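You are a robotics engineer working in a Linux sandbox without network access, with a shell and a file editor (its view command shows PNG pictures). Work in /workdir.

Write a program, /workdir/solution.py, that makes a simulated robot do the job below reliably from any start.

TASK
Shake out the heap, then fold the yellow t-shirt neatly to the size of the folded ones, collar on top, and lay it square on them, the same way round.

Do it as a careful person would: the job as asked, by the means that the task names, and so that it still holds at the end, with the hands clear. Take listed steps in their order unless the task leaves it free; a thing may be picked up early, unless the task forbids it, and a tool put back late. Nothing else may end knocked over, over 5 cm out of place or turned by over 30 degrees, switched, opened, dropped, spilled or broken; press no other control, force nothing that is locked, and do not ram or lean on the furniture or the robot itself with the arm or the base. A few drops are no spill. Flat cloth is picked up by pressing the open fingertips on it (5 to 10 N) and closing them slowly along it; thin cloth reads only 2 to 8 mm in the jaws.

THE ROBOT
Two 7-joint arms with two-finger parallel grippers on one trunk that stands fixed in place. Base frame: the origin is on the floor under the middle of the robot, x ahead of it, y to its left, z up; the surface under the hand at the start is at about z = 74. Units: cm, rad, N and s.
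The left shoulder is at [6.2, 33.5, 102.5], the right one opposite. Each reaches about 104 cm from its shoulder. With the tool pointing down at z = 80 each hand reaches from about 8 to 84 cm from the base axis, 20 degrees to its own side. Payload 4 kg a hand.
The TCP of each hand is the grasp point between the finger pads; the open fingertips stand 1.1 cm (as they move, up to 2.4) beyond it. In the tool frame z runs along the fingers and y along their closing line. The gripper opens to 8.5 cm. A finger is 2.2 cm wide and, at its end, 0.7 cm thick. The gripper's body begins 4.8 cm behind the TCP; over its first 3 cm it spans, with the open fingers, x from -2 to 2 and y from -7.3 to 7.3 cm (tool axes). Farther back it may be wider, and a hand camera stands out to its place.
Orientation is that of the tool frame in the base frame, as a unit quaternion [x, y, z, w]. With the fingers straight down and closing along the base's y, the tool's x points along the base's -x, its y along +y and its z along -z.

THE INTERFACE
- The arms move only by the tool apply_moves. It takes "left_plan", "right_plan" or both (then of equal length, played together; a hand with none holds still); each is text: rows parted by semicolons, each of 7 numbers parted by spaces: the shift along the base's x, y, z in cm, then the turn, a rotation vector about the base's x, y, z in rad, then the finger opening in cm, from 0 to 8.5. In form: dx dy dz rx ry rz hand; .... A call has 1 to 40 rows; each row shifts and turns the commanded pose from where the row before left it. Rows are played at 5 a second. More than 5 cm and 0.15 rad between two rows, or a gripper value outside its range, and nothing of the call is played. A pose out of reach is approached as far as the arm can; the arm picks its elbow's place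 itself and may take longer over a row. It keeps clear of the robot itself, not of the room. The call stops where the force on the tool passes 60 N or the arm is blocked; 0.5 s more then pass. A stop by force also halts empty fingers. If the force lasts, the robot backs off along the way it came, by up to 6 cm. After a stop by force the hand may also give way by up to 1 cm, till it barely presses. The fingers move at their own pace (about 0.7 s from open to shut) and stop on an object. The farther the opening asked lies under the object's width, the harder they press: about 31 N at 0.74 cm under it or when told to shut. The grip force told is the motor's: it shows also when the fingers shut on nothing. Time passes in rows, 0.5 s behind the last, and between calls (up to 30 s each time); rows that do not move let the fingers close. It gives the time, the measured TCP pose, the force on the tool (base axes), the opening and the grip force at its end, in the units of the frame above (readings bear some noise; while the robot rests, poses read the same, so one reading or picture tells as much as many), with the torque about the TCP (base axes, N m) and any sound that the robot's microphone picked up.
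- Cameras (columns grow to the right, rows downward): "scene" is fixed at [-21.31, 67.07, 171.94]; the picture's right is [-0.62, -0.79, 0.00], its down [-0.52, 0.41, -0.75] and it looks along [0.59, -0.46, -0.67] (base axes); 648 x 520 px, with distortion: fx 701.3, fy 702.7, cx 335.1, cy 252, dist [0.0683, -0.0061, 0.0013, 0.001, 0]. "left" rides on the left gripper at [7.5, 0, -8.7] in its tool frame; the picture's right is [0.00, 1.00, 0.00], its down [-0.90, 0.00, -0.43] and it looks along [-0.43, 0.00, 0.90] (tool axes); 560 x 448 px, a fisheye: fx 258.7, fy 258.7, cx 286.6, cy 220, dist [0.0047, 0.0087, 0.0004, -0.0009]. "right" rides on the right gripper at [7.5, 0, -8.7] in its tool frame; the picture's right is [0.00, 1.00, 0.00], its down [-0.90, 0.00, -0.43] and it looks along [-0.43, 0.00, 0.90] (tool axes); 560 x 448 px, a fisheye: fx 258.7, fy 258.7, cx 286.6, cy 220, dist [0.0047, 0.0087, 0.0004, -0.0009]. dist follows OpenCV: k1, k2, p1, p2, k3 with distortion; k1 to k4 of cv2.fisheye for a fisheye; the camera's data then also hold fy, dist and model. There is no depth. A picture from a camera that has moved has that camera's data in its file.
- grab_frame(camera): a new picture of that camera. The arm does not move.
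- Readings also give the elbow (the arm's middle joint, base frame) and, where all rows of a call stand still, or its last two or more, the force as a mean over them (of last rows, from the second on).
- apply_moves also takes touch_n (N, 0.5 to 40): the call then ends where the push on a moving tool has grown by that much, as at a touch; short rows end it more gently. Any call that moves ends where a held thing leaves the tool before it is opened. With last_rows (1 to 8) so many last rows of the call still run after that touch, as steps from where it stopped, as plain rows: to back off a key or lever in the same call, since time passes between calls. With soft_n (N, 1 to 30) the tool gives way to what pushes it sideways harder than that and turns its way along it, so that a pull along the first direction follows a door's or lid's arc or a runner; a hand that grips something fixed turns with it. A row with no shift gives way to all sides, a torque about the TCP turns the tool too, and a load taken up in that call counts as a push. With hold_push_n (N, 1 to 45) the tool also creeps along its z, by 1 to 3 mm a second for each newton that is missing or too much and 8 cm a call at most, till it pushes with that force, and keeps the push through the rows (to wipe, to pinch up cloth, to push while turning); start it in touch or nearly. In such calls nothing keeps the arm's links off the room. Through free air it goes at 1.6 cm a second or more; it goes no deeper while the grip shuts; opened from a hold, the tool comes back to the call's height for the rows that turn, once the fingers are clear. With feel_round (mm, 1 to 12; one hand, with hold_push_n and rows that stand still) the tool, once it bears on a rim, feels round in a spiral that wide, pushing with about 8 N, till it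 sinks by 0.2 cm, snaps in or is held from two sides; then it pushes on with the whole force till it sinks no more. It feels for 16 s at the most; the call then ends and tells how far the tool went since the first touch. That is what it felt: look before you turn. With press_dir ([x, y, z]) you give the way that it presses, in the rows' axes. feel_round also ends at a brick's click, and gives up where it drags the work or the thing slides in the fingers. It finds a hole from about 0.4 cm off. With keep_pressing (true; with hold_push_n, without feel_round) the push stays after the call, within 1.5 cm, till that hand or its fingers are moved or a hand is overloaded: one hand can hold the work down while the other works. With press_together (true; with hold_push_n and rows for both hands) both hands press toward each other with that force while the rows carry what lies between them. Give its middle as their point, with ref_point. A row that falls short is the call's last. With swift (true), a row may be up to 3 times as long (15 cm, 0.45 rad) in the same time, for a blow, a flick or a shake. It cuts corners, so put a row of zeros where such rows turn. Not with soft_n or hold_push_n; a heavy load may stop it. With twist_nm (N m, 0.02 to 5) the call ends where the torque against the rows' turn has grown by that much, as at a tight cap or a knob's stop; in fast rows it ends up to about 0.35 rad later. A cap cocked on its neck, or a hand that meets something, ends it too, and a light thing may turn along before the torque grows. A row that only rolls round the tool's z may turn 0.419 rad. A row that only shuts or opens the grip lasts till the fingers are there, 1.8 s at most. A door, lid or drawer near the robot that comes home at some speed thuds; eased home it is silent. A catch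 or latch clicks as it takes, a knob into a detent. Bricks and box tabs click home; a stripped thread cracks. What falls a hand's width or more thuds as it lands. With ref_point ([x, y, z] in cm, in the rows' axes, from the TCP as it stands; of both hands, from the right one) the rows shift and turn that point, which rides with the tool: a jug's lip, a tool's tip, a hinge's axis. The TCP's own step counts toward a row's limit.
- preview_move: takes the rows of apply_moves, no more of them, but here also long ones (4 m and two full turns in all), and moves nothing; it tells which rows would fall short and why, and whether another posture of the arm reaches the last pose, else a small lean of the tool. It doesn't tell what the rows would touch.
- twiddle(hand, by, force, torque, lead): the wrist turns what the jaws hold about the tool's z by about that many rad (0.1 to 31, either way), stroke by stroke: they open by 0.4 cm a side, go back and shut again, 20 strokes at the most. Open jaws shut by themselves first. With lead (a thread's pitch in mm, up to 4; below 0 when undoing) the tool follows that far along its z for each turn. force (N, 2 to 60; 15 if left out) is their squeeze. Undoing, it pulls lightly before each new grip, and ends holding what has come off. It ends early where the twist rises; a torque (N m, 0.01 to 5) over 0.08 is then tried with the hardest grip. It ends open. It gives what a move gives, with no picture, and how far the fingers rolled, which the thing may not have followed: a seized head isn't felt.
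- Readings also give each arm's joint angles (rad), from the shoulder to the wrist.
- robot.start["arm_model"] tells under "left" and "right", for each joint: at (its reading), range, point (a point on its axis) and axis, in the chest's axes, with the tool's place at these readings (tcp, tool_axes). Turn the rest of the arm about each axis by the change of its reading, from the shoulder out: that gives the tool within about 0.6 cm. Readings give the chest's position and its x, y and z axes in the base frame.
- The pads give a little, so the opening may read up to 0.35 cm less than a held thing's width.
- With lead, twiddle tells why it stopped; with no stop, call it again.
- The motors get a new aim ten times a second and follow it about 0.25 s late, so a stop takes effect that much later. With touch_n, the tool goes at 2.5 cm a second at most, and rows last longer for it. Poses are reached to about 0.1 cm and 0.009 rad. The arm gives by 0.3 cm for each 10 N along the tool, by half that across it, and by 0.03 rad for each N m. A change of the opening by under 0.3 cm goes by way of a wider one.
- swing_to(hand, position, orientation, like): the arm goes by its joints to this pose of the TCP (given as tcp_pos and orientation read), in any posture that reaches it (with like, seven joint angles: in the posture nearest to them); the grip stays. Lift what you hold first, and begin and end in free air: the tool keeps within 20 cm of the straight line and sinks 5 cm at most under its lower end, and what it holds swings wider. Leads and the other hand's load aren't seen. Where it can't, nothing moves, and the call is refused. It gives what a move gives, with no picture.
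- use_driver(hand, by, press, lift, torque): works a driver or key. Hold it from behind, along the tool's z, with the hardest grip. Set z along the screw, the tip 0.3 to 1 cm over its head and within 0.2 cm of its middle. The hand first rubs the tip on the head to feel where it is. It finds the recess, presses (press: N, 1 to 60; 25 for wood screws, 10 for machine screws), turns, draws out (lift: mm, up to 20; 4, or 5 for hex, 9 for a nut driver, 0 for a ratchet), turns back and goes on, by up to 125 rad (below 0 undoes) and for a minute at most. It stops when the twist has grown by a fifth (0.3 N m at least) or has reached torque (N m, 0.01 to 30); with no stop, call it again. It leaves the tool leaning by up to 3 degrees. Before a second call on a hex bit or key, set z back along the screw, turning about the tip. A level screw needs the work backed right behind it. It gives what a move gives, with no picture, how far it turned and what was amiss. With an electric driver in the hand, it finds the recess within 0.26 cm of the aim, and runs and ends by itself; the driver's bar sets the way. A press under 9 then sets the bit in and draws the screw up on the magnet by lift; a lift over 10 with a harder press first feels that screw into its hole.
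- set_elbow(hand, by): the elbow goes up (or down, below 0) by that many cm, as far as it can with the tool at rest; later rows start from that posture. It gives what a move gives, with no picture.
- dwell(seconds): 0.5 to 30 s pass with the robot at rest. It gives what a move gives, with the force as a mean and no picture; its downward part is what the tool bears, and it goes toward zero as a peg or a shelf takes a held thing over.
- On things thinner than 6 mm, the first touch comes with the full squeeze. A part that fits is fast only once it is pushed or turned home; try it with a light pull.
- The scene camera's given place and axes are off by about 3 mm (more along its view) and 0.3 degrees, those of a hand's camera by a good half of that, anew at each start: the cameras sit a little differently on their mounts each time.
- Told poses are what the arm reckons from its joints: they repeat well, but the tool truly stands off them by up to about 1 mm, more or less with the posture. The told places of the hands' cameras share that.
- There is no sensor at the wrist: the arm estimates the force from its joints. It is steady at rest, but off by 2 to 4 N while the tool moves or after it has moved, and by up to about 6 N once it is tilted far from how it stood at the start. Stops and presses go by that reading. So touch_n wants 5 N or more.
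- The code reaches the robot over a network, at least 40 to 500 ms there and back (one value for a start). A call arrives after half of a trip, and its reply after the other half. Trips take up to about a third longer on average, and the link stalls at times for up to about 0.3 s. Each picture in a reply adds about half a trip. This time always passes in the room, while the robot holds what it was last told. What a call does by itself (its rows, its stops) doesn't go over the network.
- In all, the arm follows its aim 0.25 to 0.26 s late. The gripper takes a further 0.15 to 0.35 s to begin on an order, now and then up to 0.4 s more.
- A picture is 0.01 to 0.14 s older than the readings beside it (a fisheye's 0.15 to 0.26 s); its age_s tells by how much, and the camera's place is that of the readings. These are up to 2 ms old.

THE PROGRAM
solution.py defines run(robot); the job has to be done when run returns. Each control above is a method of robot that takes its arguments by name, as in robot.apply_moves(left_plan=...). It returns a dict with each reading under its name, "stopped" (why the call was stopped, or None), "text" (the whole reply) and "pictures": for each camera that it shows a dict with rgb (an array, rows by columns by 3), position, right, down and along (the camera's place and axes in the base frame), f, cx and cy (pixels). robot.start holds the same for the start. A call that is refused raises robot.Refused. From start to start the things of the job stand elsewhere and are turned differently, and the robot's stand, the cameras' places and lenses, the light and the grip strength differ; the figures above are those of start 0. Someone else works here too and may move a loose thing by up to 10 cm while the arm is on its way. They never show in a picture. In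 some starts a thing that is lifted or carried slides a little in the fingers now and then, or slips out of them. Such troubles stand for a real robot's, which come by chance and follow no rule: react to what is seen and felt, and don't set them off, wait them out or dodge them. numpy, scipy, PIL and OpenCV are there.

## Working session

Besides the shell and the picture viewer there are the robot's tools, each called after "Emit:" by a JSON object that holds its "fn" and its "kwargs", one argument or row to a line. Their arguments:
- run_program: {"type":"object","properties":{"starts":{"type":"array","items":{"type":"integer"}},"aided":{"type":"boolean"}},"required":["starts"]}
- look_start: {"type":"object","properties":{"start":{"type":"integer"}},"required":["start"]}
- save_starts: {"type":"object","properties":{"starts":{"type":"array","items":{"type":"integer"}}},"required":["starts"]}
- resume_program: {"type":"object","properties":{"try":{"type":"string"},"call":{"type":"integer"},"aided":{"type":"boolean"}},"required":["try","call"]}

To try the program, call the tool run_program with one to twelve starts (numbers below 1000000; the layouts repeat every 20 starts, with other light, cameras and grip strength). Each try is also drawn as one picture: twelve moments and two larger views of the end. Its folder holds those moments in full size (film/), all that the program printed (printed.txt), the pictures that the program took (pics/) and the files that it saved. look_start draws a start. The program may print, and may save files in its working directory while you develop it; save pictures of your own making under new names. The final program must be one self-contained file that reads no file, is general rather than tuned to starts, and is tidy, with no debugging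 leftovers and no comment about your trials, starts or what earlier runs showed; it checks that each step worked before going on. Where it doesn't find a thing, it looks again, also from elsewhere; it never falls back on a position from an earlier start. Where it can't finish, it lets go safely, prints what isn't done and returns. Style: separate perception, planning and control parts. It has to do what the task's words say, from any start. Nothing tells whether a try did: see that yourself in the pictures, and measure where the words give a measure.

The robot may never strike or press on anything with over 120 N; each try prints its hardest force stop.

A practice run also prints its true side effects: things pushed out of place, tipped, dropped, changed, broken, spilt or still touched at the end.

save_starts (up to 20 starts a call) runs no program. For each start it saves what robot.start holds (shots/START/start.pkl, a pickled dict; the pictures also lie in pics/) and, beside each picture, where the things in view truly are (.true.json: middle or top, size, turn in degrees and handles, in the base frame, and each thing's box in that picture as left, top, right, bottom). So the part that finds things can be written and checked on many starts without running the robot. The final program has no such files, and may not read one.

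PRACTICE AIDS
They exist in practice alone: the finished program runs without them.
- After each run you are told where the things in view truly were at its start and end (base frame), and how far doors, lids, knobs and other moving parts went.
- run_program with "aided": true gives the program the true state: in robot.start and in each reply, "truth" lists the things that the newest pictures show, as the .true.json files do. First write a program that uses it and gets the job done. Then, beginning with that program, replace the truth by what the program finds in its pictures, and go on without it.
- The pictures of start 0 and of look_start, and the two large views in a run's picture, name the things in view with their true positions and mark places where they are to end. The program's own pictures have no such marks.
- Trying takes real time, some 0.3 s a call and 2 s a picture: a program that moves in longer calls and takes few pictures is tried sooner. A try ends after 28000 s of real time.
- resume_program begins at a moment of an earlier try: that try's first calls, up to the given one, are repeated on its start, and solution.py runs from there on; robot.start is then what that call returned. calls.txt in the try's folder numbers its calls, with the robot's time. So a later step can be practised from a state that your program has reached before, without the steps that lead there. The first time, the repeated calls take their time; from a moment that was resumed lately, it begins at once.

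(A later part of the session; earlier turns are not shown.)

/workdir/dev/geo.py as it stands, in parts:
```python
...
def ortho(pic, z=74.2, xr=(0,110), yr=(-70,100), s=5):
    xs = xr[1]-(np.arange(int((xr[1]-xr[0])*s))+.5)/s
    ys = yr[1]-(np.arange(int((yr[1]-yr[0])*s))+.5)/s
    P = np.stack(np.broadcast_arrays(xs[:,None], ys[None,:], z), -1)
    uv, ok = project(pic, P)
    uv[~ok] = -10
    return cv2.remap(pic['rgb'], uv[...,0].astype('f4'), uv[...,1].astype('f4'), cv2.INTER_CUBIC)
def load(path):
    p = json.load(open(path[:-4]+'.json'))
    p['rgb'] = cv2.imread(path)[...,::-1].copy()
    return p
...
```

View /tmp/a.png

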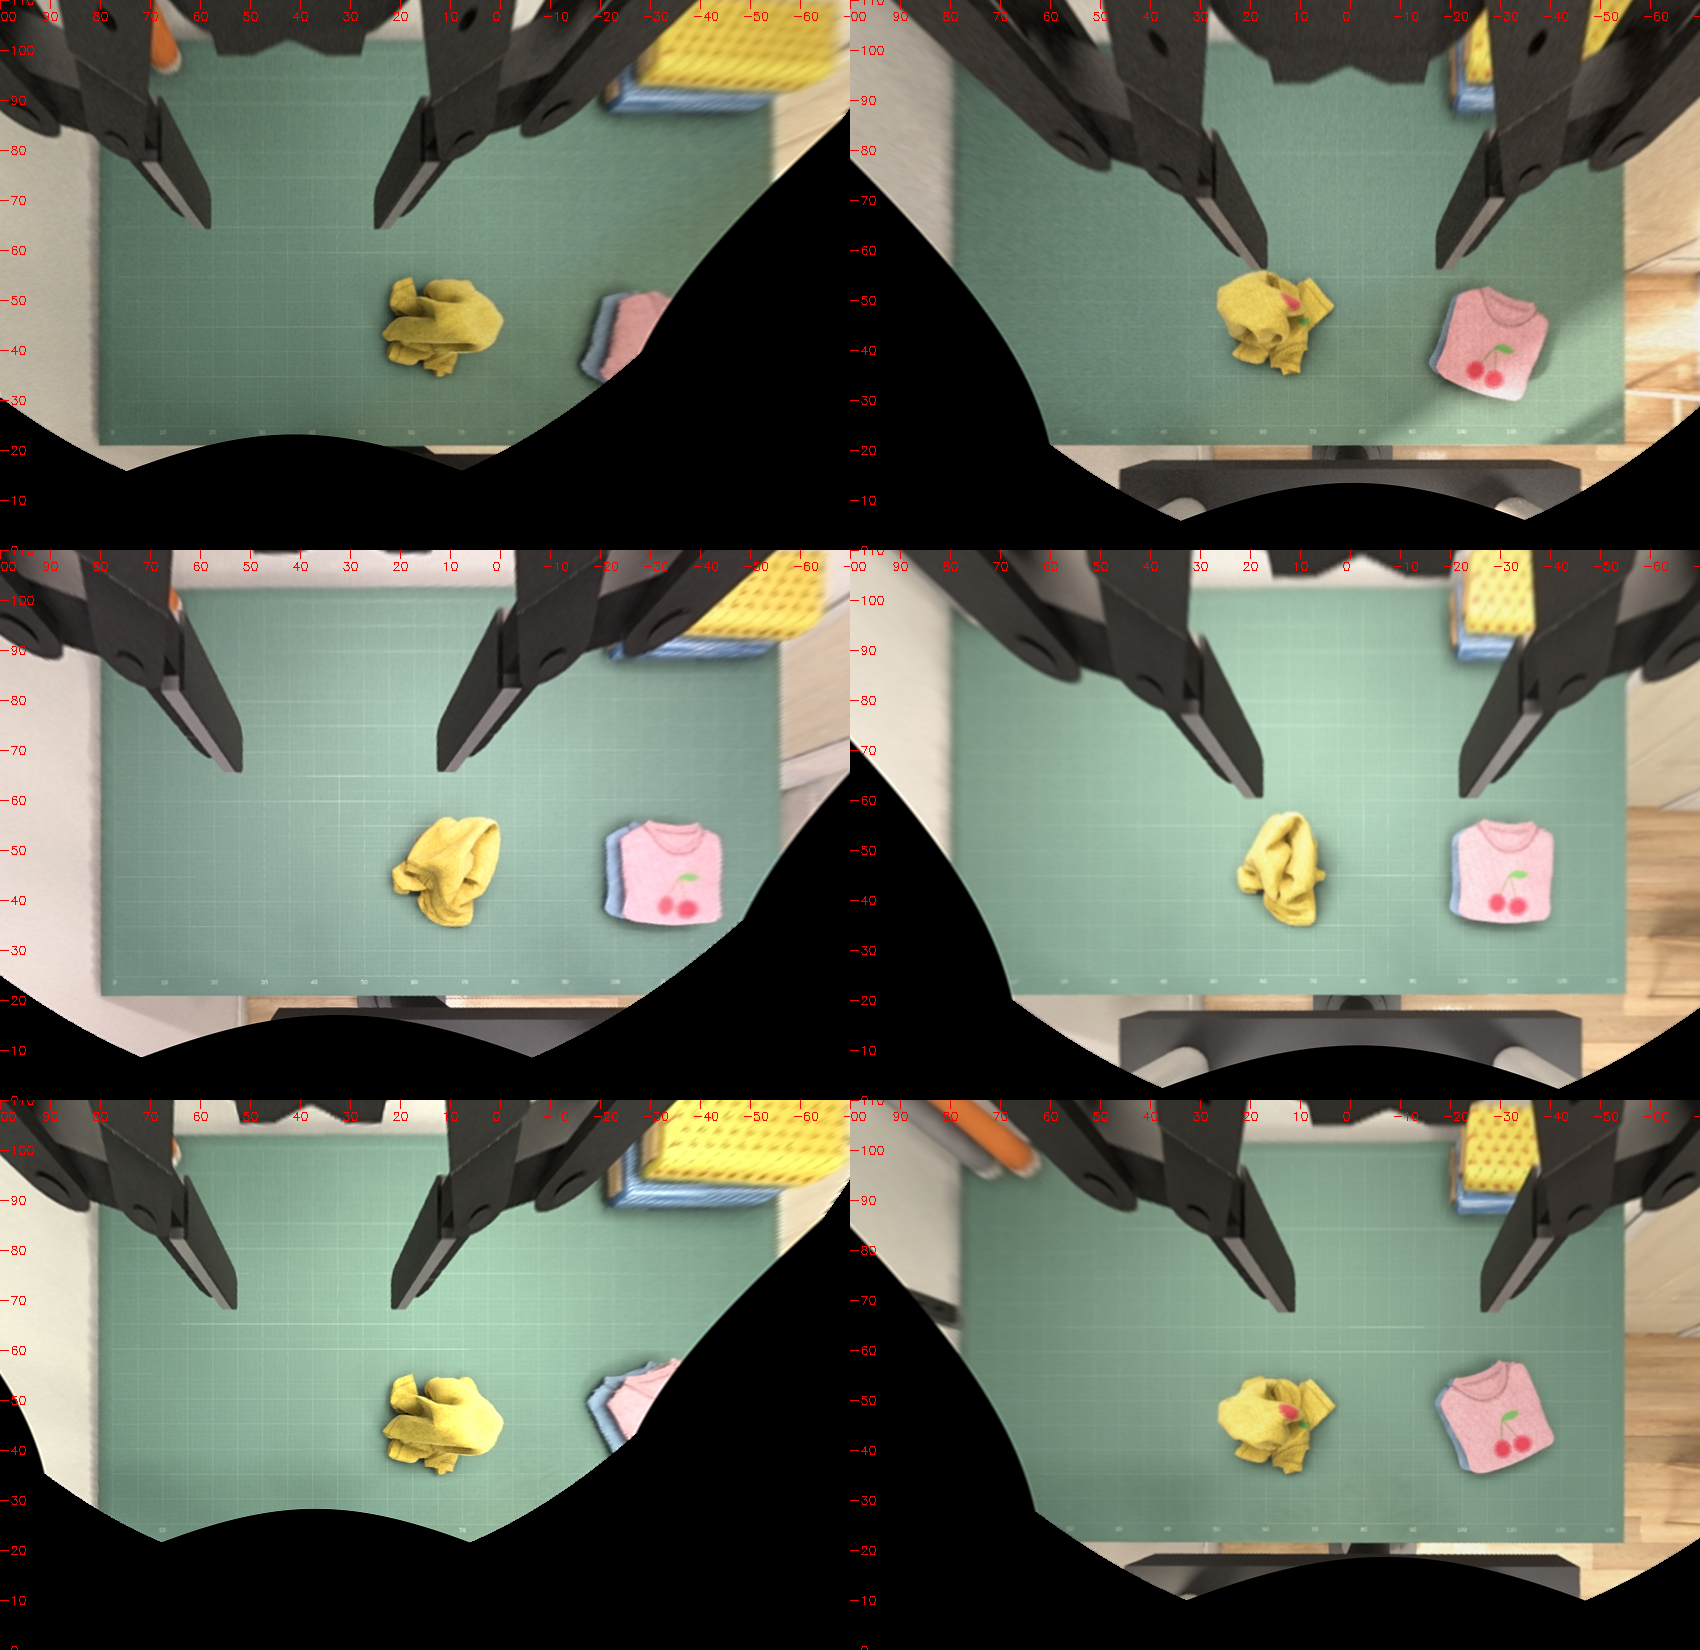

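```bash
cd /workdir; cat > dev/ctl.py <<'E'
import numpy as np, time, math
from scipy.spatial.transform import Rotation as Rot
DOWN = Rot.from_quat([0,1,0,0])
def down(yaw=0., pitch=0., roll=0.):
    return Rot.from_euler('z',yaw,degrees=True)*Rot.from_euler('y',pitch,degrees=True)*Rot.from_euler('x',roll,degrees=True)*DOWN
class Bot:
    def __init__(s, robot):
        s.r=robot; s.last=robot.start
        s.grip={h:min(8.5,max(0,robot.start[h+'_opening'])) for h in('left','right')}
        for h in s.grip:
            if robot.start[h+'_finger_force']>5: s.grip[h]=0
        s.t0=time.time()
    def pos(s,h): return np.array(s.last[h+'_tcp_pos'],float)
    def rot(s,h): return Rot.from_quat(s.last[h+'_orientation'])
    def log(s,tag=''):
        l=s.last
        print(f"[{time.time()-s.t0:6.1f} t={l['t']:.1f}] {tag}", *[f"{h[0]}:{l[h+'_tcp_pos']} F{l[h+'_force']} o{l[h+'_opening']} g{l[h+'_finger_force']}" for h in('left','right')], l['stopped'] or '',flush=True)
    def play(s,rows,tag='',**kw):
        n=len(next(iter(rows.values())))
        for i in range(0,n,40):
            a={h+'_plan':'; '.join(' '.join(f'{v:.4f}' for v in r) for r in rs[i:i+40]) for h,rs in rows.items()}
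            s.last=s.r.apply_moves(**a,**kw)
            for h,rs in rows.items(): s.grip[h]=rs[i:i+40][-1][6]
            s.log(tag)
            if s.last['stopped']: break
        return s.last
    def move(s,left=None,right=None,step=4.5,turn=0.14,n=None,tag='move',**kw):
        """each: list of waypoints (pos, rot, grip), None keeps"""
        W={h:(w if isinstance(w,list) else [w]) for h,w in(('left',left),('right',right)) if w is not None}
        cur={h:(s.pos(h),s.rot(h),s.grip[h]) for h in W}
        rows={h:[] for h in W}
        for k in range(len(next(iter(W.values())))):
            seg={}; m=1
            for h in W:
                p,r,g=(tuple(W[h][k])+(None,None))[:3]
                p0,r0,g0=cur[h]
                p=p0 if p is None else np.array(p,float); r=r0 if r is None else r; g=g0 if g is None else g
                seg[h]=(p-p0,(r*r0.inv()).as_rotvec(),g0,g); cur[h]=(p,r,g)
                m=max(m,math.ceil(np.linalg.norm(seg[h][0])/step),math.ceil(np.linalg.norm(seg[h][1])/turn))
            m=max(m,n or 1)
            for h,(dp,dr,g0,g) in seg.items():
                rows[h]+=[[*(dp/m),*(dr/m),g0+(g-g0)*(i+1)/m] for i in range(m)]
        return s.play(rows,tag,**kw)
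    def pic(s,c):
        r=s.r.grab_frame(camera=c)
        if 'truth' in r:
            for t in r['truth'] if isinstance(r['truth'],list) else r['truth']['things']:
                if 'yellow' in t['name']: print('   truth',{k:v for k,v in t.items() if k not in('name','box')})
        print(f'[{time.time()-s.t0:6.1f}] pic',c,flush=True)
        return r['pictures'][c]
E
cat > solution.py <<'E'
import sys, os
sys.path.insert(0,'/workdir/dev')
from ctl import *
def run(robot):
    print(os.getcwd(), [a for a in dir(robot) if not a.startswith('_')])
    b=Bot(robot)
    b.move(left=([45,14,95],down(0),8.5),right=([45,-25,105],down(0)))
    print(b.last['text']); print(b.last.keys(), list(b.last['pictures']))
    b.move(left=([45,14,79],),step=2)
    b.move(left=(None,None,0),n=5)
    b.move(left=([45,14,130],))
    b.pic('scene')
    b.move(right=([45,-25,105],down(0,0,0)))
    b.move(right=([45,-30,105],down(90,-70,0)))
    b.pic('right'); b.pic('left')
    print(robot.dwell(seconds=2)['text'])
    b.log()
    b.pic('right');b.pic('scene')
E
```

```text
(no output)
```

Emit:
{"fn": "run_program", "kwargs": {
  "starts": [2],
  "aided": true
}}

```text
start 2: the program ran to its end; ended at 33 s after 12 calls; force stops 0; side effects: tee is still touched; picture: runs/002_start2/film.png
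truly, at the start (base frame, cm): yellow t-shirt middle [45.2, 14.6, 77.4], its own corners (two of the hem, then the upper outer ends) [[54.8, 17.7, 74.3], [45.6, 18.1, 74.1], [38.3, 21.8, 74.4], [48.6, 5.1, 74.1]], the middle of its top edge [35.7, 10.6, 75.1], 23% lying open; folded pink t-shirt middle [45.8, -26.7, 77.0], turned -59.0 degrees; folded blue t-shirt middle [45.8, -26.0, 75.0], turned -62.0 degrees
truly, at the end (base frame, cm): yellow t-shirt middle [45.2, 14.5, 114.7], its own corners (two of the hem, then the upper outer ends) [[48.4, 19.1, 102.9], [46.9, 13.9, 112.3], [38.1, 19.0, 111.5], [47.7, 12.8, 101.6]], the middle of its top edge [37.6, 10.4, 112.9], 14% lying open; folded pink t-shirt middle [45.8, -26.7, 77.0], turned -59.0 degrees; folded blue t-shirt middle [45.8, -26.0, 75.0], turned -62.0 degrees
6, 10.4, 112.8]}
[ 158.3] pic scene
[ 169.7 t=24.2] move l:[44.92, 14.05, 120.88] F[-0.4, 0.4, -0.6] o1.04 g36.0 r:[44.97, -25.02, 105.06] F[-1.7, -1.1, -1.3] o8.51 g0.0 
[ 196.7 t=28.4] move l:[44.93, 14.05, 120.87] F[1.1, 1.4, -0.8] o1.04 g35.9 r:[45.01, -29.21, 105.02] F[-0.4, -3.4, -0.4] o8.51 g0.0 
   truth {'centre': [45.2, 14.5, 114.7], 'corners': [[38.2, 19.3, 112.2], [36.0, 10.8, 113.2], [53.9, 11.6, 106.7], [49.2, 21.8, 107.0]], 'top_z': 123.3, 'own_corners': [[48.4, 19.1, 102.9], [46.9, 13.9, 112.3], [38.1, 19.0, 111.5], [47.6, 12.8, 101.6]], 'lies_open': 0.14, 'neck': [37.6, 10.4, 112.9]}
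[ 201.0] pic right
   truth {'centre': [45.2, 14.5, 114.7], 'corners': [[38.2, 19.4, 112.2], [36.0, 10.8, 113.3], [53.9, 11.6, 106.7], [49.2, 21.8, 107.0]], 'top_z': 123.3, 'own_corners': [[48.4, 19.1, 102.9], [46.9, 13.9, 112.3], [38.1, 19.0, 111.5], [47.7, 12.9, 101.6]], 'lies_open': 0.14, 'neck': [37.6, 10.4, 112.9]}
[ 203.9] pic left
t: 31.9
left_tcp_pos: [44.92, 14.05, 120.88]
left_orientation: [-0.001, 1.0, 0.0, 0.002]
left_force: [1.1, 1.0, -1.3]
left_mean force: [0.99, 1.1, -1.25]
left_moment: [-0.08, 0.23, 0.08]
left_opening: 1.04
left_finger_force: 36.0
left_joint angles: [1.136, 0.571, 1.56, 0.979, -0.654, 2.051, -3.065]
left_elbow: [16.8, 12.39, 137.6]
right_tcp_pos: [44.98, -29.18, 105.04]
right_orientation: [-0.506, 0.703, 0.353, 0.354]
right_force: [0.0, -2.9, -0.7]
right_mean force: [-0.14, -3.01, -0.58]
right_moment: [0.04, -0.1, 0.17]
right_opening: 8.51
right_finger_force: 0.0
right_joint angles: [-0.579, 1.895, -3.061, 1.848, 1.218, 2.039, 3.063]
right_elbow: [38.43, -56.3, 89.11]
chest position: [-0.02, 0.01, 102.48]
chest axes: [[1.0, 0.0, 0.0], [0.0, 1.0, 0.0], [0.0, 0.0, 1.0]]
[ 219.9 t=28.4]  l:[44.93, 14.05, 120.87] F[1.1, 1.4, -0.8] o1.04 g35.9 r:[45.01, -29.21, 105.02] F[-0.4, -3.4, -0.4] o8.51 g0.0 
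   truth {'centre': [45.2, 14.5, 114.7], 'corners': [[38.2, 19.3, 112.2], [36.0, 10.8, 113.3], [53.9, 11.6, 106.7], [49.2, 21.8, 107.0]], 'top_z': 123.3, 'own_corners': [[48.4, 19.1, 102.9], [46.9, 13.9, 112.3], [38.1, 19.0, 111.5], [47.7, 12.8, 101.6]], 'lies_open': 0.14, 'neck': [37.6, 10.4, 112.9]}
[ 222.4] pic right
   truth {'centre': [45.2, 14.5, 114.7], 'corners': [[38.2, 19.3, 112.2], [36.0, 10.8, 113.3], [53.9, 11.6, 106.7], [49.2, 21.8, 107.0]], 'top_z': 123.3, 'own_corners': [[48.4, 19.1, 102.9], [46.9, 13.9, 112.3], [38.1, 19.0, 111.5], [47.7, 12.9, 101.6]], 'lies_open': 0.14, 'neck': [37.6, 10.4, 112.9]}
[ 225.2] pic scene
```

```bash
cd /workdir; ls runs/002_start2 runs/002_start2/*/; cat runs/002_start2/calls.txt; grep -v '^left_\|^right_\|^chest' runs/002_start2/printed.txt | cut -c1-260 | head -20
```

```text
runs/002_start2:
calls.txt
film
film.png
pics
printed.txt
solution.py

runs/002_start2/film/:
00_0s.png
01_6s.png
02_6s.png
03_19s.png
04_19s.png
05_22s.png
06_22s.png
07_28s.png
08_28s.png
09_33s.png
10_33s.png
11_33s.png

runs/002_start2/pics/:
000_left.json
000_left.png
000_right.json
000_right.png
000_scene.json
000_scene.png
007_scene.json
007_scene.png
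011_right.json
011_right.png
012_left.json
012_left.png
014_right.json
014_right.png
015_scene.json
015_scene.png
1 2.9 s apply_moves
2 6.2 s apply_moves
3 19.4 s apply_moves
4 22.1 s apply_moves
5 22.4 s grab_frame
6 24.2 s apply_moves
7 28.4 s apply_moves
8 28.6 s grab_frame
9 29.0 s grab_frame
10 31.9 s dwell
11 32.2 s grab_frame
12 32.6 s grab_frame
/workdir/runs/002_start2 ['Refused', 'start']
[   2.6 t=2.9] move l:[45.06, 14.09, 95.01] F[0.3, -0.8, 1.2] o8.51 g0.1 r:[45.03, -24.94, 104.95] F[-0.2, -1.9, -0.2] o8.51 g0.0 
t: 2.9
left joints allow a turn about the tool's z of: [6.283, -0.524]
right joints allow a turn about the tool's z of: [6.109, -1.222]
dict_keys(['stopped', 'text', 't', 'left_tcp_pos', 'left_orientation', 'left_force', 'left_moment', 'left_opening', 'left_finger_force', 'left_joint angles', 'left_elbow', 'right_tcp_pos', 'right_orientation', 'right_force', 'right_moment', 'right_opening', 'r
[  13.8 t=6.2] move l:[45.0, 13.86, 79.07] F[0.0, 0.0, 0.0] o8.51 g0.1 r:[45.04, -24.93, 104.94] F[0.3, -1.6, -0.8] o8.51 g0.1 
[ 134.1 t=19.4] move l:[44.97, 13.88, 79.04] F[-0.7, 0.2, 2.2] o1.04 g36.9 r:[45.03, -24.93, 104.95] F[-0.8, -1.4, -0.9] o8.51 g0.2 
[ 155.6 t=22.1] move l:[44.92, 14.07, 120.92] F[-0.2, 0.7, -0.8] o1.04 g35.7 r:[45.03, -24.92, 104.95] F[-0.6, -1.0, -1.5] o8.51 g0.0 
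   truth {'centre': [45.3, 14.6, 114.7], 'corners': [[38.3, 19.4, 112.2], [36.0, 10.8, 113.2], [53.9, 11.7, 106.7], [49.3, 22.0, 107.2]], 'top_z': 123.3, 'own_corners': [[48.6, 19.4, 103.0], [46.9, 13.9, 112.3], [38.1, 19.0, 111.5], [47.7, 13.1, 101.6]], 'lies
[ 158.3] pic scene
[ 169.7 t=24.2] move l:[44.92, 14.05, 120.88] F[-0.4, 0.4, -0.6] o1.04 g36.0 r:[44.97, -25.02, 105.06] F[-1.7, -1.1, -1.3] o8.51 g0.0 
[ 196.7 t=28.4] move l:[44.93, 14.05, 120.87] F[1.1, 1.4, -0.8] o1.04 g35.9 r:[45.01, -29.21, 105.02] F[-0.4, -3.4, -0.4] o8.51 g0.0 
   truth {'centre': [45.2, 14.5, 114.7], 'corners': [[38.2, 19.3, 112.2], [36.0, 10.8, 113.2], [53.9, 11.6, 106.7], [49.2, 21.8, 107.0]], 'top_z': 123.3, 'own_corners': [[48.4, 19.1, 102.9], [46.9, 13.9, 112.3], [38.1, 19.0, 111.5], [47.6, 12.8, 101.6]], 'lies
[ 201.0] pic right
   truth {'centre': [45.2, 14.5, 114.7], 'corners': [[38.2, 19.4, 112.2], [36.0, 10.8, 113.3], [53.9, 11.6, 106.7], [49.2, 21.8, 107.0]], 'top_z': 123.3, 'own_corners': [[48.4, 19.1, 102.9], [46.9, 13.9, 112.3], [38.1, 19.0, 111.5], [47.7, 12.9, 101.6]], 'lies
[ 203.9] pic left
t: 31.9
[ 219.9 t=28.4]  l:[44.93, 14.05, 120.87] F[1.1, 1.4, -0.8] o1.04 g35.9 r:[45.01, -29.21, 105.02] F[-0.4, -3.4, -0.4] o8.51 g0.0 
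   truth {'centre': [45.2, 14.5, 114.7], 'corners': [[38.2, 19.3, 112.2], [36.0, 10.8, 113.3], [53.9, 11.6, 106.7], [49.2, 21.8, 107.0]], 'top_z': 123.3, 'own_corners': [[48.4, 19.1, 102.9], [46.9, 13.9, 112.3], [38.1, 19.0, 111.5], [47.7, 12.8, 101.6]], 'lies
```

View /workdir/runs/002_start2/film.png

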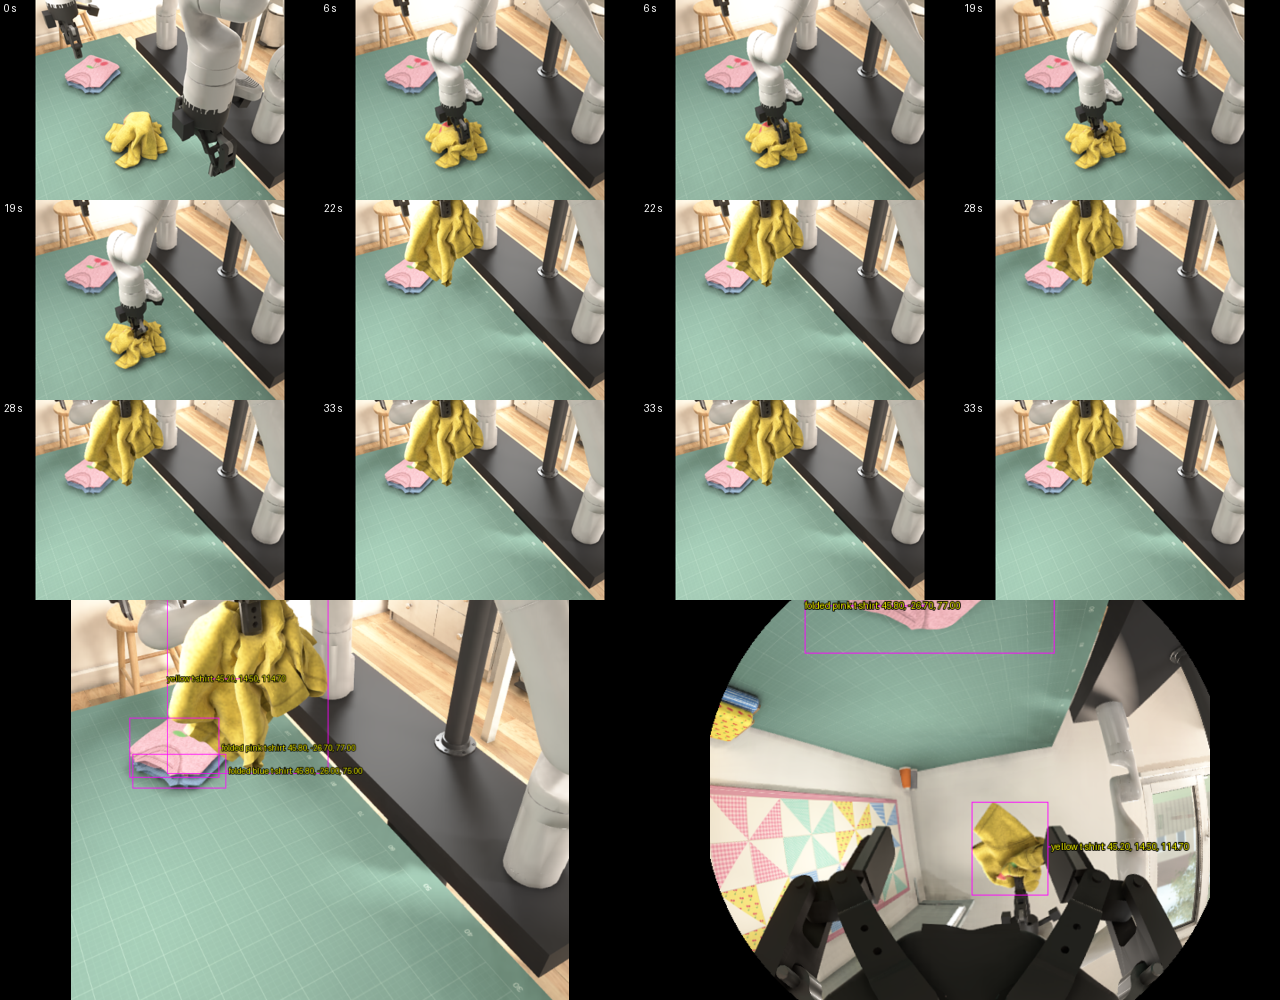

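View /tmp/a.png

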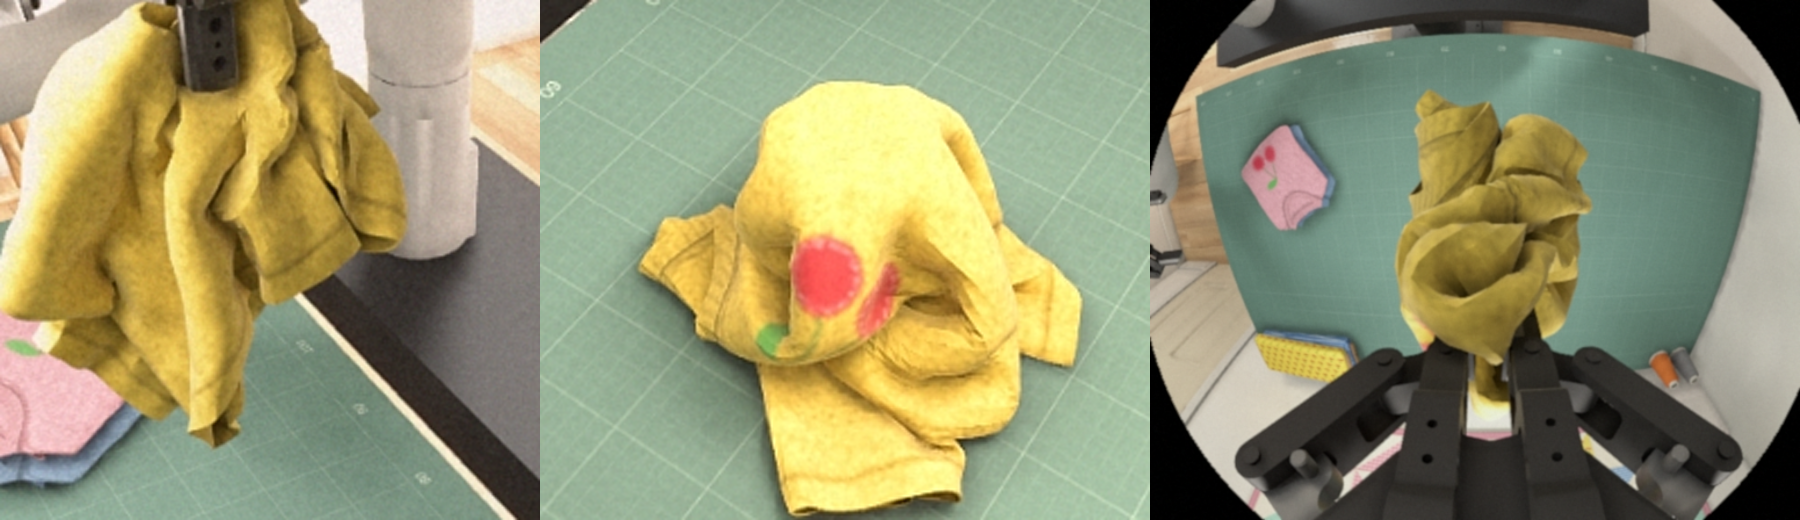

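```bash
cd /workdir/dev; cat > kin.py <<'E'
import numpy as np, pickle
from scipy.spatial.transform import Rotation as Rot
from scipy.optimize import least_squares
from ctl import down
S=pickle.load(open('/workdir/shots/0/start.pkl','rb'))
CH=np.array(S['chest position'])
def rodr(a,t):
    K=np.array([[0,-a[2],a[1]],[a[2],0,-a[0]],[-a[1],a[0],0]]); return np.eye(3)+np.sin(t)*K+(1-np.cos(t))*K@K
def fk(h,q,full=False):
    m=S['arm_model'][h]; R=np.eye(3); t=np.zeros(3); P=[];A=[]
    for i in range(7):
        a=np.array(m['axis'][i]); a=a/np.linalg.norm(a); p=np.array(m['point'][i])
        P.append(R@p+t+CH);A.append(R@a)
        Ri=rodr(a,q[i]-m['at'][i]); t=t+R@(p-Ri@p); R=R@Ri
    p=R@np.array(m['tcp'])+t+CH; Rt=R@np.array(m['tool_axes']).T
    return (p,Rt,np.array(P),np.array(A)) if full else (p,Rt)
def ik(h,p,r,q0,iters=60):
    lo,hi=np.array(S['arm_model'][h]['range']).T; q=np.array(q0,float); Rd=r.as_matrix()
    for _ in range(iters):
        pp,R,P,A=fk(h,q,True)
        e=np.r_[(np.array(p)-pp)/30,Rot.from_matrix(Rd@R.T).as_rotvec()]
        if np.linalg.norm(e)<1e-3: break
        J=np.vstack([np.cross(A,pp-P).T/30,A.T])
        free=np.ones(7,bool)
        for _ in range(3):
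            Jf=J*free; dq=Jf.T@np.linalg.solve(Jf@Jf.T+1e-3*np.eye(6),e)
            bad=((q+dq>hi)&(q>=hi-1e-6))|((q+dq<lo)&(q<=lo+1e-6))
            if not (bad&free).any(): break
            free&=~bad
        dq*=min(1,0.2/max(abs(dq).max(),1e-9)); q=np.clip(q+dq,lo,hi)
    return q,np.linalg.norm(e[:3])*30,np.linalg.norm(e[3:])
if __name__=='__main__':
    print(fk('left',[1.136,0.571,1.56,0.979,-0.654,2.051,-3.065]))
    for h in ['left','right']:
      for pitch in [0,-30,-60]:
        print(h,'pitch',pitch,' max z; cols y=',list(range(-30,71,20)))
        for x in [25,35,45,55,65,75]:
            row=[]
            for y in range(-30,71,20):
                q=S['arm_model'][h]['at']; best=0
                for z in range(76,165,4):
                    q,ep,er=ik(h,[x,y,z],down(0,pitch),q)
                    if ep<.3 and er<.02: best=z
                    elif best: break
                row.append(best)
            print(x,row)
E
time python3 kin.py
```

```text
(array([ 44.94258359,  14.10590751, 120.85578193]), array([[-0.99999272, -0.00279137,  0.00268065],
       [-0.00278482,  0.99999318,  0.00246076],
       [-0.00268754,  0.00245308, -0.99999351]]))
left pitch 0  max z; cols y= [-30, -10, 10, 30, 50, 70]
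25 [0, 0, 116, 124, 128, 124]
35 [0, 0, 120, 128, 128, 124]
45 [0, 0, 116, 124, 124, 116]
55 [0, 0, 112, 120, 120, 112]
65 [0, 0, 100, 112, 112, 96]
75 [0, 0, 0, 96, 92, 0]
left pitch -30  max z; cols y= [-30, -10, 10, 30, 50, 70]
25 [0, 132, 140, 124, 140, 136]
35 [0, 0, 140, 144, 140, 136]
45 [0, 0, 132, 144, 140, 132]
55 [0, 0, 132, 140, 136, 128]
65 [0, 0, 124, 132, 132, 120]
75 [0, 0, 112, 124, 124, 108]
left pitch -60  max z; cols y= [-30, -10, 10, 30, 50, 70]
25 [124, 144, 148, 156, 156, 148]
35 [124, 144, 156, 160, 156, 148]
45 [124, 144, 156, 160, 76, 148]
55 [116, 140, 152, 80, 152, 144]
65 [0, 136, 148, 152, 148, 140]
75 [0, 0, 140, 144, 144, 132]
right pitch 0  max z; cols y= [-30, -10, 10, 30, 50, 70]
25 [124, 128, 124, 104, 0, 0]
35 [128, 124, 120, 96, 0, 0]
45 [124, 124, 116, 0, 0, 0]
55 [120, 116, 104, 0, 0, 0]
65 [112, 108, 84, 0, 0, 0]
75 [96, 84, 0, 0, 0, 0]
right pitch -30  max z; cols y= [-30, -10, 10, 30, 50, 70]
25 [140, 140, 132, 112, 0, 0]
35 [144, 140, 132, 112, 0, 0]
45 [144, 140, 128, 104, 0, 0]
55 [140, 136, 124, 92, 0, 0]
65 [132, 128, 116, 0, 0, 0]
75 [124, 120, 100, 0, 0, 0]
right pitch -60  max z; cols y= [-30, -10, 10, 30, 50, 70]
25 [156, 156, 144, 124, 0, 0]
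35 [160, 156, 144, 124, 0, 0]
45 [160, 156, 144, 124, 0, 0]
55 [76, 152, 140, 116, 0, 0]
65 [152, 148, 136, 108, 0, 0]
75 [144, 140, 128, 0, 0, 0]
real	0m33.393s
user	0m32.936s
sys	0m0.092s
```

```bash
cd /workdir; cat >> dev/ctl.py <<'E'
import cv2
from geo import project, ortho
TABLE=74.0
def tip(w): return 1.1+math.sqrt(5.715**2-(w/2-0.5)**2)-4.31
def yellow(rgb):
    f=cv2.GaussianBlur(rgb,(0,0),1).astype('f4')+1
    R,G,B=f[...,0],f[...,1],f[...,2]
    return ((R-B)/(R+G+B)>0.13)&(R>0.97*G)&(G>0.65*R)&(R>40)
XR,YR,SC=(21,90),(-15,78),5
def to_xy(r,c): return np.stack([XR[1]-(np.asarray(r)+.5)/SC,YR[1]-(np.asarray(c)+.5)/SC],-1)
def biggest(m):
    n,l,st,_=cv2.connectedComponentsWithStats(m.astype('u1'))
    return l==1+np.argmax(st[1:,4]) if n>1 else m
class Bot2(Bot):
    def __init__(s,robot):
        super().__init__(robot); s.n=0
        s.yaw={h:s.guess_yaw(h) for h in('left','right')}
    def guess_yaw(s,h):
        x=s.rot(h).as_matrix()[:,1]; a=math.degrees(math.atan2(-x[0],x[1]))
        q7=math.degrees(s.last[h+'_joint angles'][6])
        p=s.pos(h); az=math.degrees(math.atan2(p[1]-(33 if h=='left' else -33),p[0]-6))
        est=az-180+(-q7 if h=='left' else q7)
        return a+360*round((est-a)/360)
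    def go(s,left=None,right=None,step=4.9,turn=0.145,n=None,tag='go',**kw):
        """waypoints (pos, yaw, grip, lean(x,y deg)); yaw unwrapped"""
        W={h:(w if isinstance(w,list) else [w]) for h,w in(('left',left),('right',right)) if w is not None}
        def lean_of(h):
            z=s.rot(h).as_matrix()[:,2]; r=np.hypot(z[0],z[1]); a=math.degrees(math.atan2(r,-z[2]))
            return z[:2]/max(r,1e-9)*a
        def R(yaw,lean): return Rot.from_rotvec(np.radians([lean[1],-lean[0],0]))*down(yaw)
        cur={}
        for h in W:
            ln=lean_of(h); r=R(0,ln).inv()*s.rot(h); a=-math.degrees(r.as_rotvec()[2]); a+=360*round((s.yaw[h]-a)/360)
            cur[h]=(s.pos(h),a,s.grip[h],ln)
        rows={h:[] for h in W}
        for k in range(len(next(iter(W.values())))):
            seg={}; m=n or 1
            for h in W:
                w=(tuple(W[h][k])+(None,)*3)[:4]
                w=tuple(c if v is None else np.array(v,float) for v,c in zip(w,cur[h]))
                seg[h]=(cur[h],w); cur[h]=w; a,b_=seg[h]
                m=max(m,math.ceil(np.linalg.norm(b_[0]-a[0])/step),math.ceil(math.radians(math.hypot(b_[1]-a[1],np.linalg.norm(b_[3]-a[3])))/turn*1.03))
            for h,(a,b_) in seg.items():
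                st=[[u+(v-u)*i/m for u,v in zip(a,b_)] for i in range(m+1)]
                for u,v in zip(st,st[1:]):
                    rows[h].append([*(v[0]-u[0]),*(R(v[1],v[3])*R(u[1],u[3]).inv()).as_rotvec(),float(v[2])])
        for h in W: s.yaw[h]=float(cur[h][1])
        return s.play(rows,tag,**kw)
    def look(s,tag=''):
        s.go(left=([45,38,120],-180,8.5,(0,0)),right=([45,-2,120],-180,8.5,(0,0)),step=12,turn=0.3,swift=True,tag='look')
        ps=[s.pic('left'),s.pic('right')]
        os_=[ortho(p,74.6,XR,YR,SC) for p in ps]
        cv2.imwrite(f'top{s.n:02d}{tag}.png',np.hstack(os_)[...,::-1]); s.n+=1
        m=biggest(yellow(os_[0])&yellow(os_[1]))
        return m
    def pinch(s,w=4.,press=0.15,**hands):
        z0=TABLE+tip(w)
        s.go(**{h:([*p,z0+12],yaw,w,(0,0)) for h,(p,yaw) in hands.items()},step=12,turn=0.3,swift=True,tag='above')
        s.go(**{h:[([*p,z0+2],),([*p,z0-press],)] for h,(p,yaw) in hands.items()},step=3,tag='down')
        n=5; ws=np.linspace(w,0,n+1)
        s.play({h:[[0.01*(-1)**i,0,tip(b)-tip(a),0,0,0,b] for i,(a,b) in enumerate(zip(ws,ws[1:]))]+[[0.01,0,0,0,0,0,0]] for h in hands},'close')
    def shake(s,hands,vec,n=3):
        v=np.array(vec,float); rows=[]
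        for i in range(n): rows+=[[*v,0,0,0,0],[*(-v),0,0,0,0]]
        s.play({h:rows for h in hands},'shake',swift=True)
def truth(robot):
    t=robot.start['truth']; t=t if isinstance(t,list) else t['things']
    return [x for x in t if 'yellow' in x['name']][0]
E
cat > solution.py <<'E'
import sys, os
sys.path.insert(0,'/workdir/dev')
from ctl import *
def run(robot):
    b=Bot2(robot); T=truth(robot); C=np.array(T['own_corners'])[:,:2]; st=int(os.getcwd().split('start')[-1])
    print(b.yaw, time.time())
    b.go(left=([40,45,80],-180,4),step=12,turn=0.3,swift=True,right=([45,-10,105],-180))
    b.go(left=([40,45,74],),touch_n=6,step=1,tag='touch')
    print(robot.dwell(seconds=0.5)['text'])
    b.go(left=([40,45,95],))
    if st==2:
        b.pinch(left=([39.5,21],-180),right=([47.8,6.5],-180))
        b.go(left=([45,24,116],None,None,(10,0)),right=([45,2,116],None,None,(10,0)))
        b.pic('scene')
        b.go(left=([45,31,120],),right=([45,-5,120],))
        b.shake(['left','right'],[0,0,-10],2)
        b.pic('scene')
        b.go(left=([45,42,120],),right=([45,-16,120],),touch_n=6,step=1)
        b.pic('scene')
        l,r=b.pos('left')[1]-1,b.pos('right')[1]+1
        d=22-(l+r)/2; l+=d; r+=d
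        b.go(left=([58,l,118],None,None,(25,0)),right=([58,r,118],None,None,(25,0)))
        b.go(left=[([60,l,105],),([28,l,78],None,None,(0,0))],right=[([60,r,105],),([28,r,78],None,None,(0,0))])
        b.go(left=(None,None,5),right=(None,None,5))
        b.go(left=([28,l,95],),right=([28,r,95],))
        b.look()
    else:
        p={1:[44.8,20.6],6:[41.8,20.8]}[st]
        b.pinch(left=(p,-180))
        b.go(left=([45,15,135],None,None,(40,-10)))
        b.pic('scene')
        b.shake(['left'],[0,0,-12],2)
        b.pic('scene')
        b.go(left=([45,5,125],None,None,(30,-10)))
        b.go(left=([45,55,80],None,None,(0,0)))
        b.go(left=(None,None,5)); b.go(left=([45,55,95],))
        m=b.look()
        P=to_xy(*np.nonzero(m)); d=np.linalg.norm(P-[45,55],axis=1); e=P[np.argmax(d)]
        q=P[np.linalg.norm(P-e,axis=1)<3].mean(0); print('far',e,q,d.max())
        b.pinch(right=(q,-180))
        b.go(right=([45,10,138],None,None,(35,25)),left=([45,55,120],))
        b.shake(['right'],[0,0,-12],2)
        b.pic('scene')
        b.go(right=([45,30,120],None,None,(25,35)))
        b.go(right=([50,-5,80],None,None,(0,0)))
        b.go(right=(None,None,5)); b.go(right=([50,-5,95],))
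        b.look()
    print(time.time())
E
```

```text
(no output)
```

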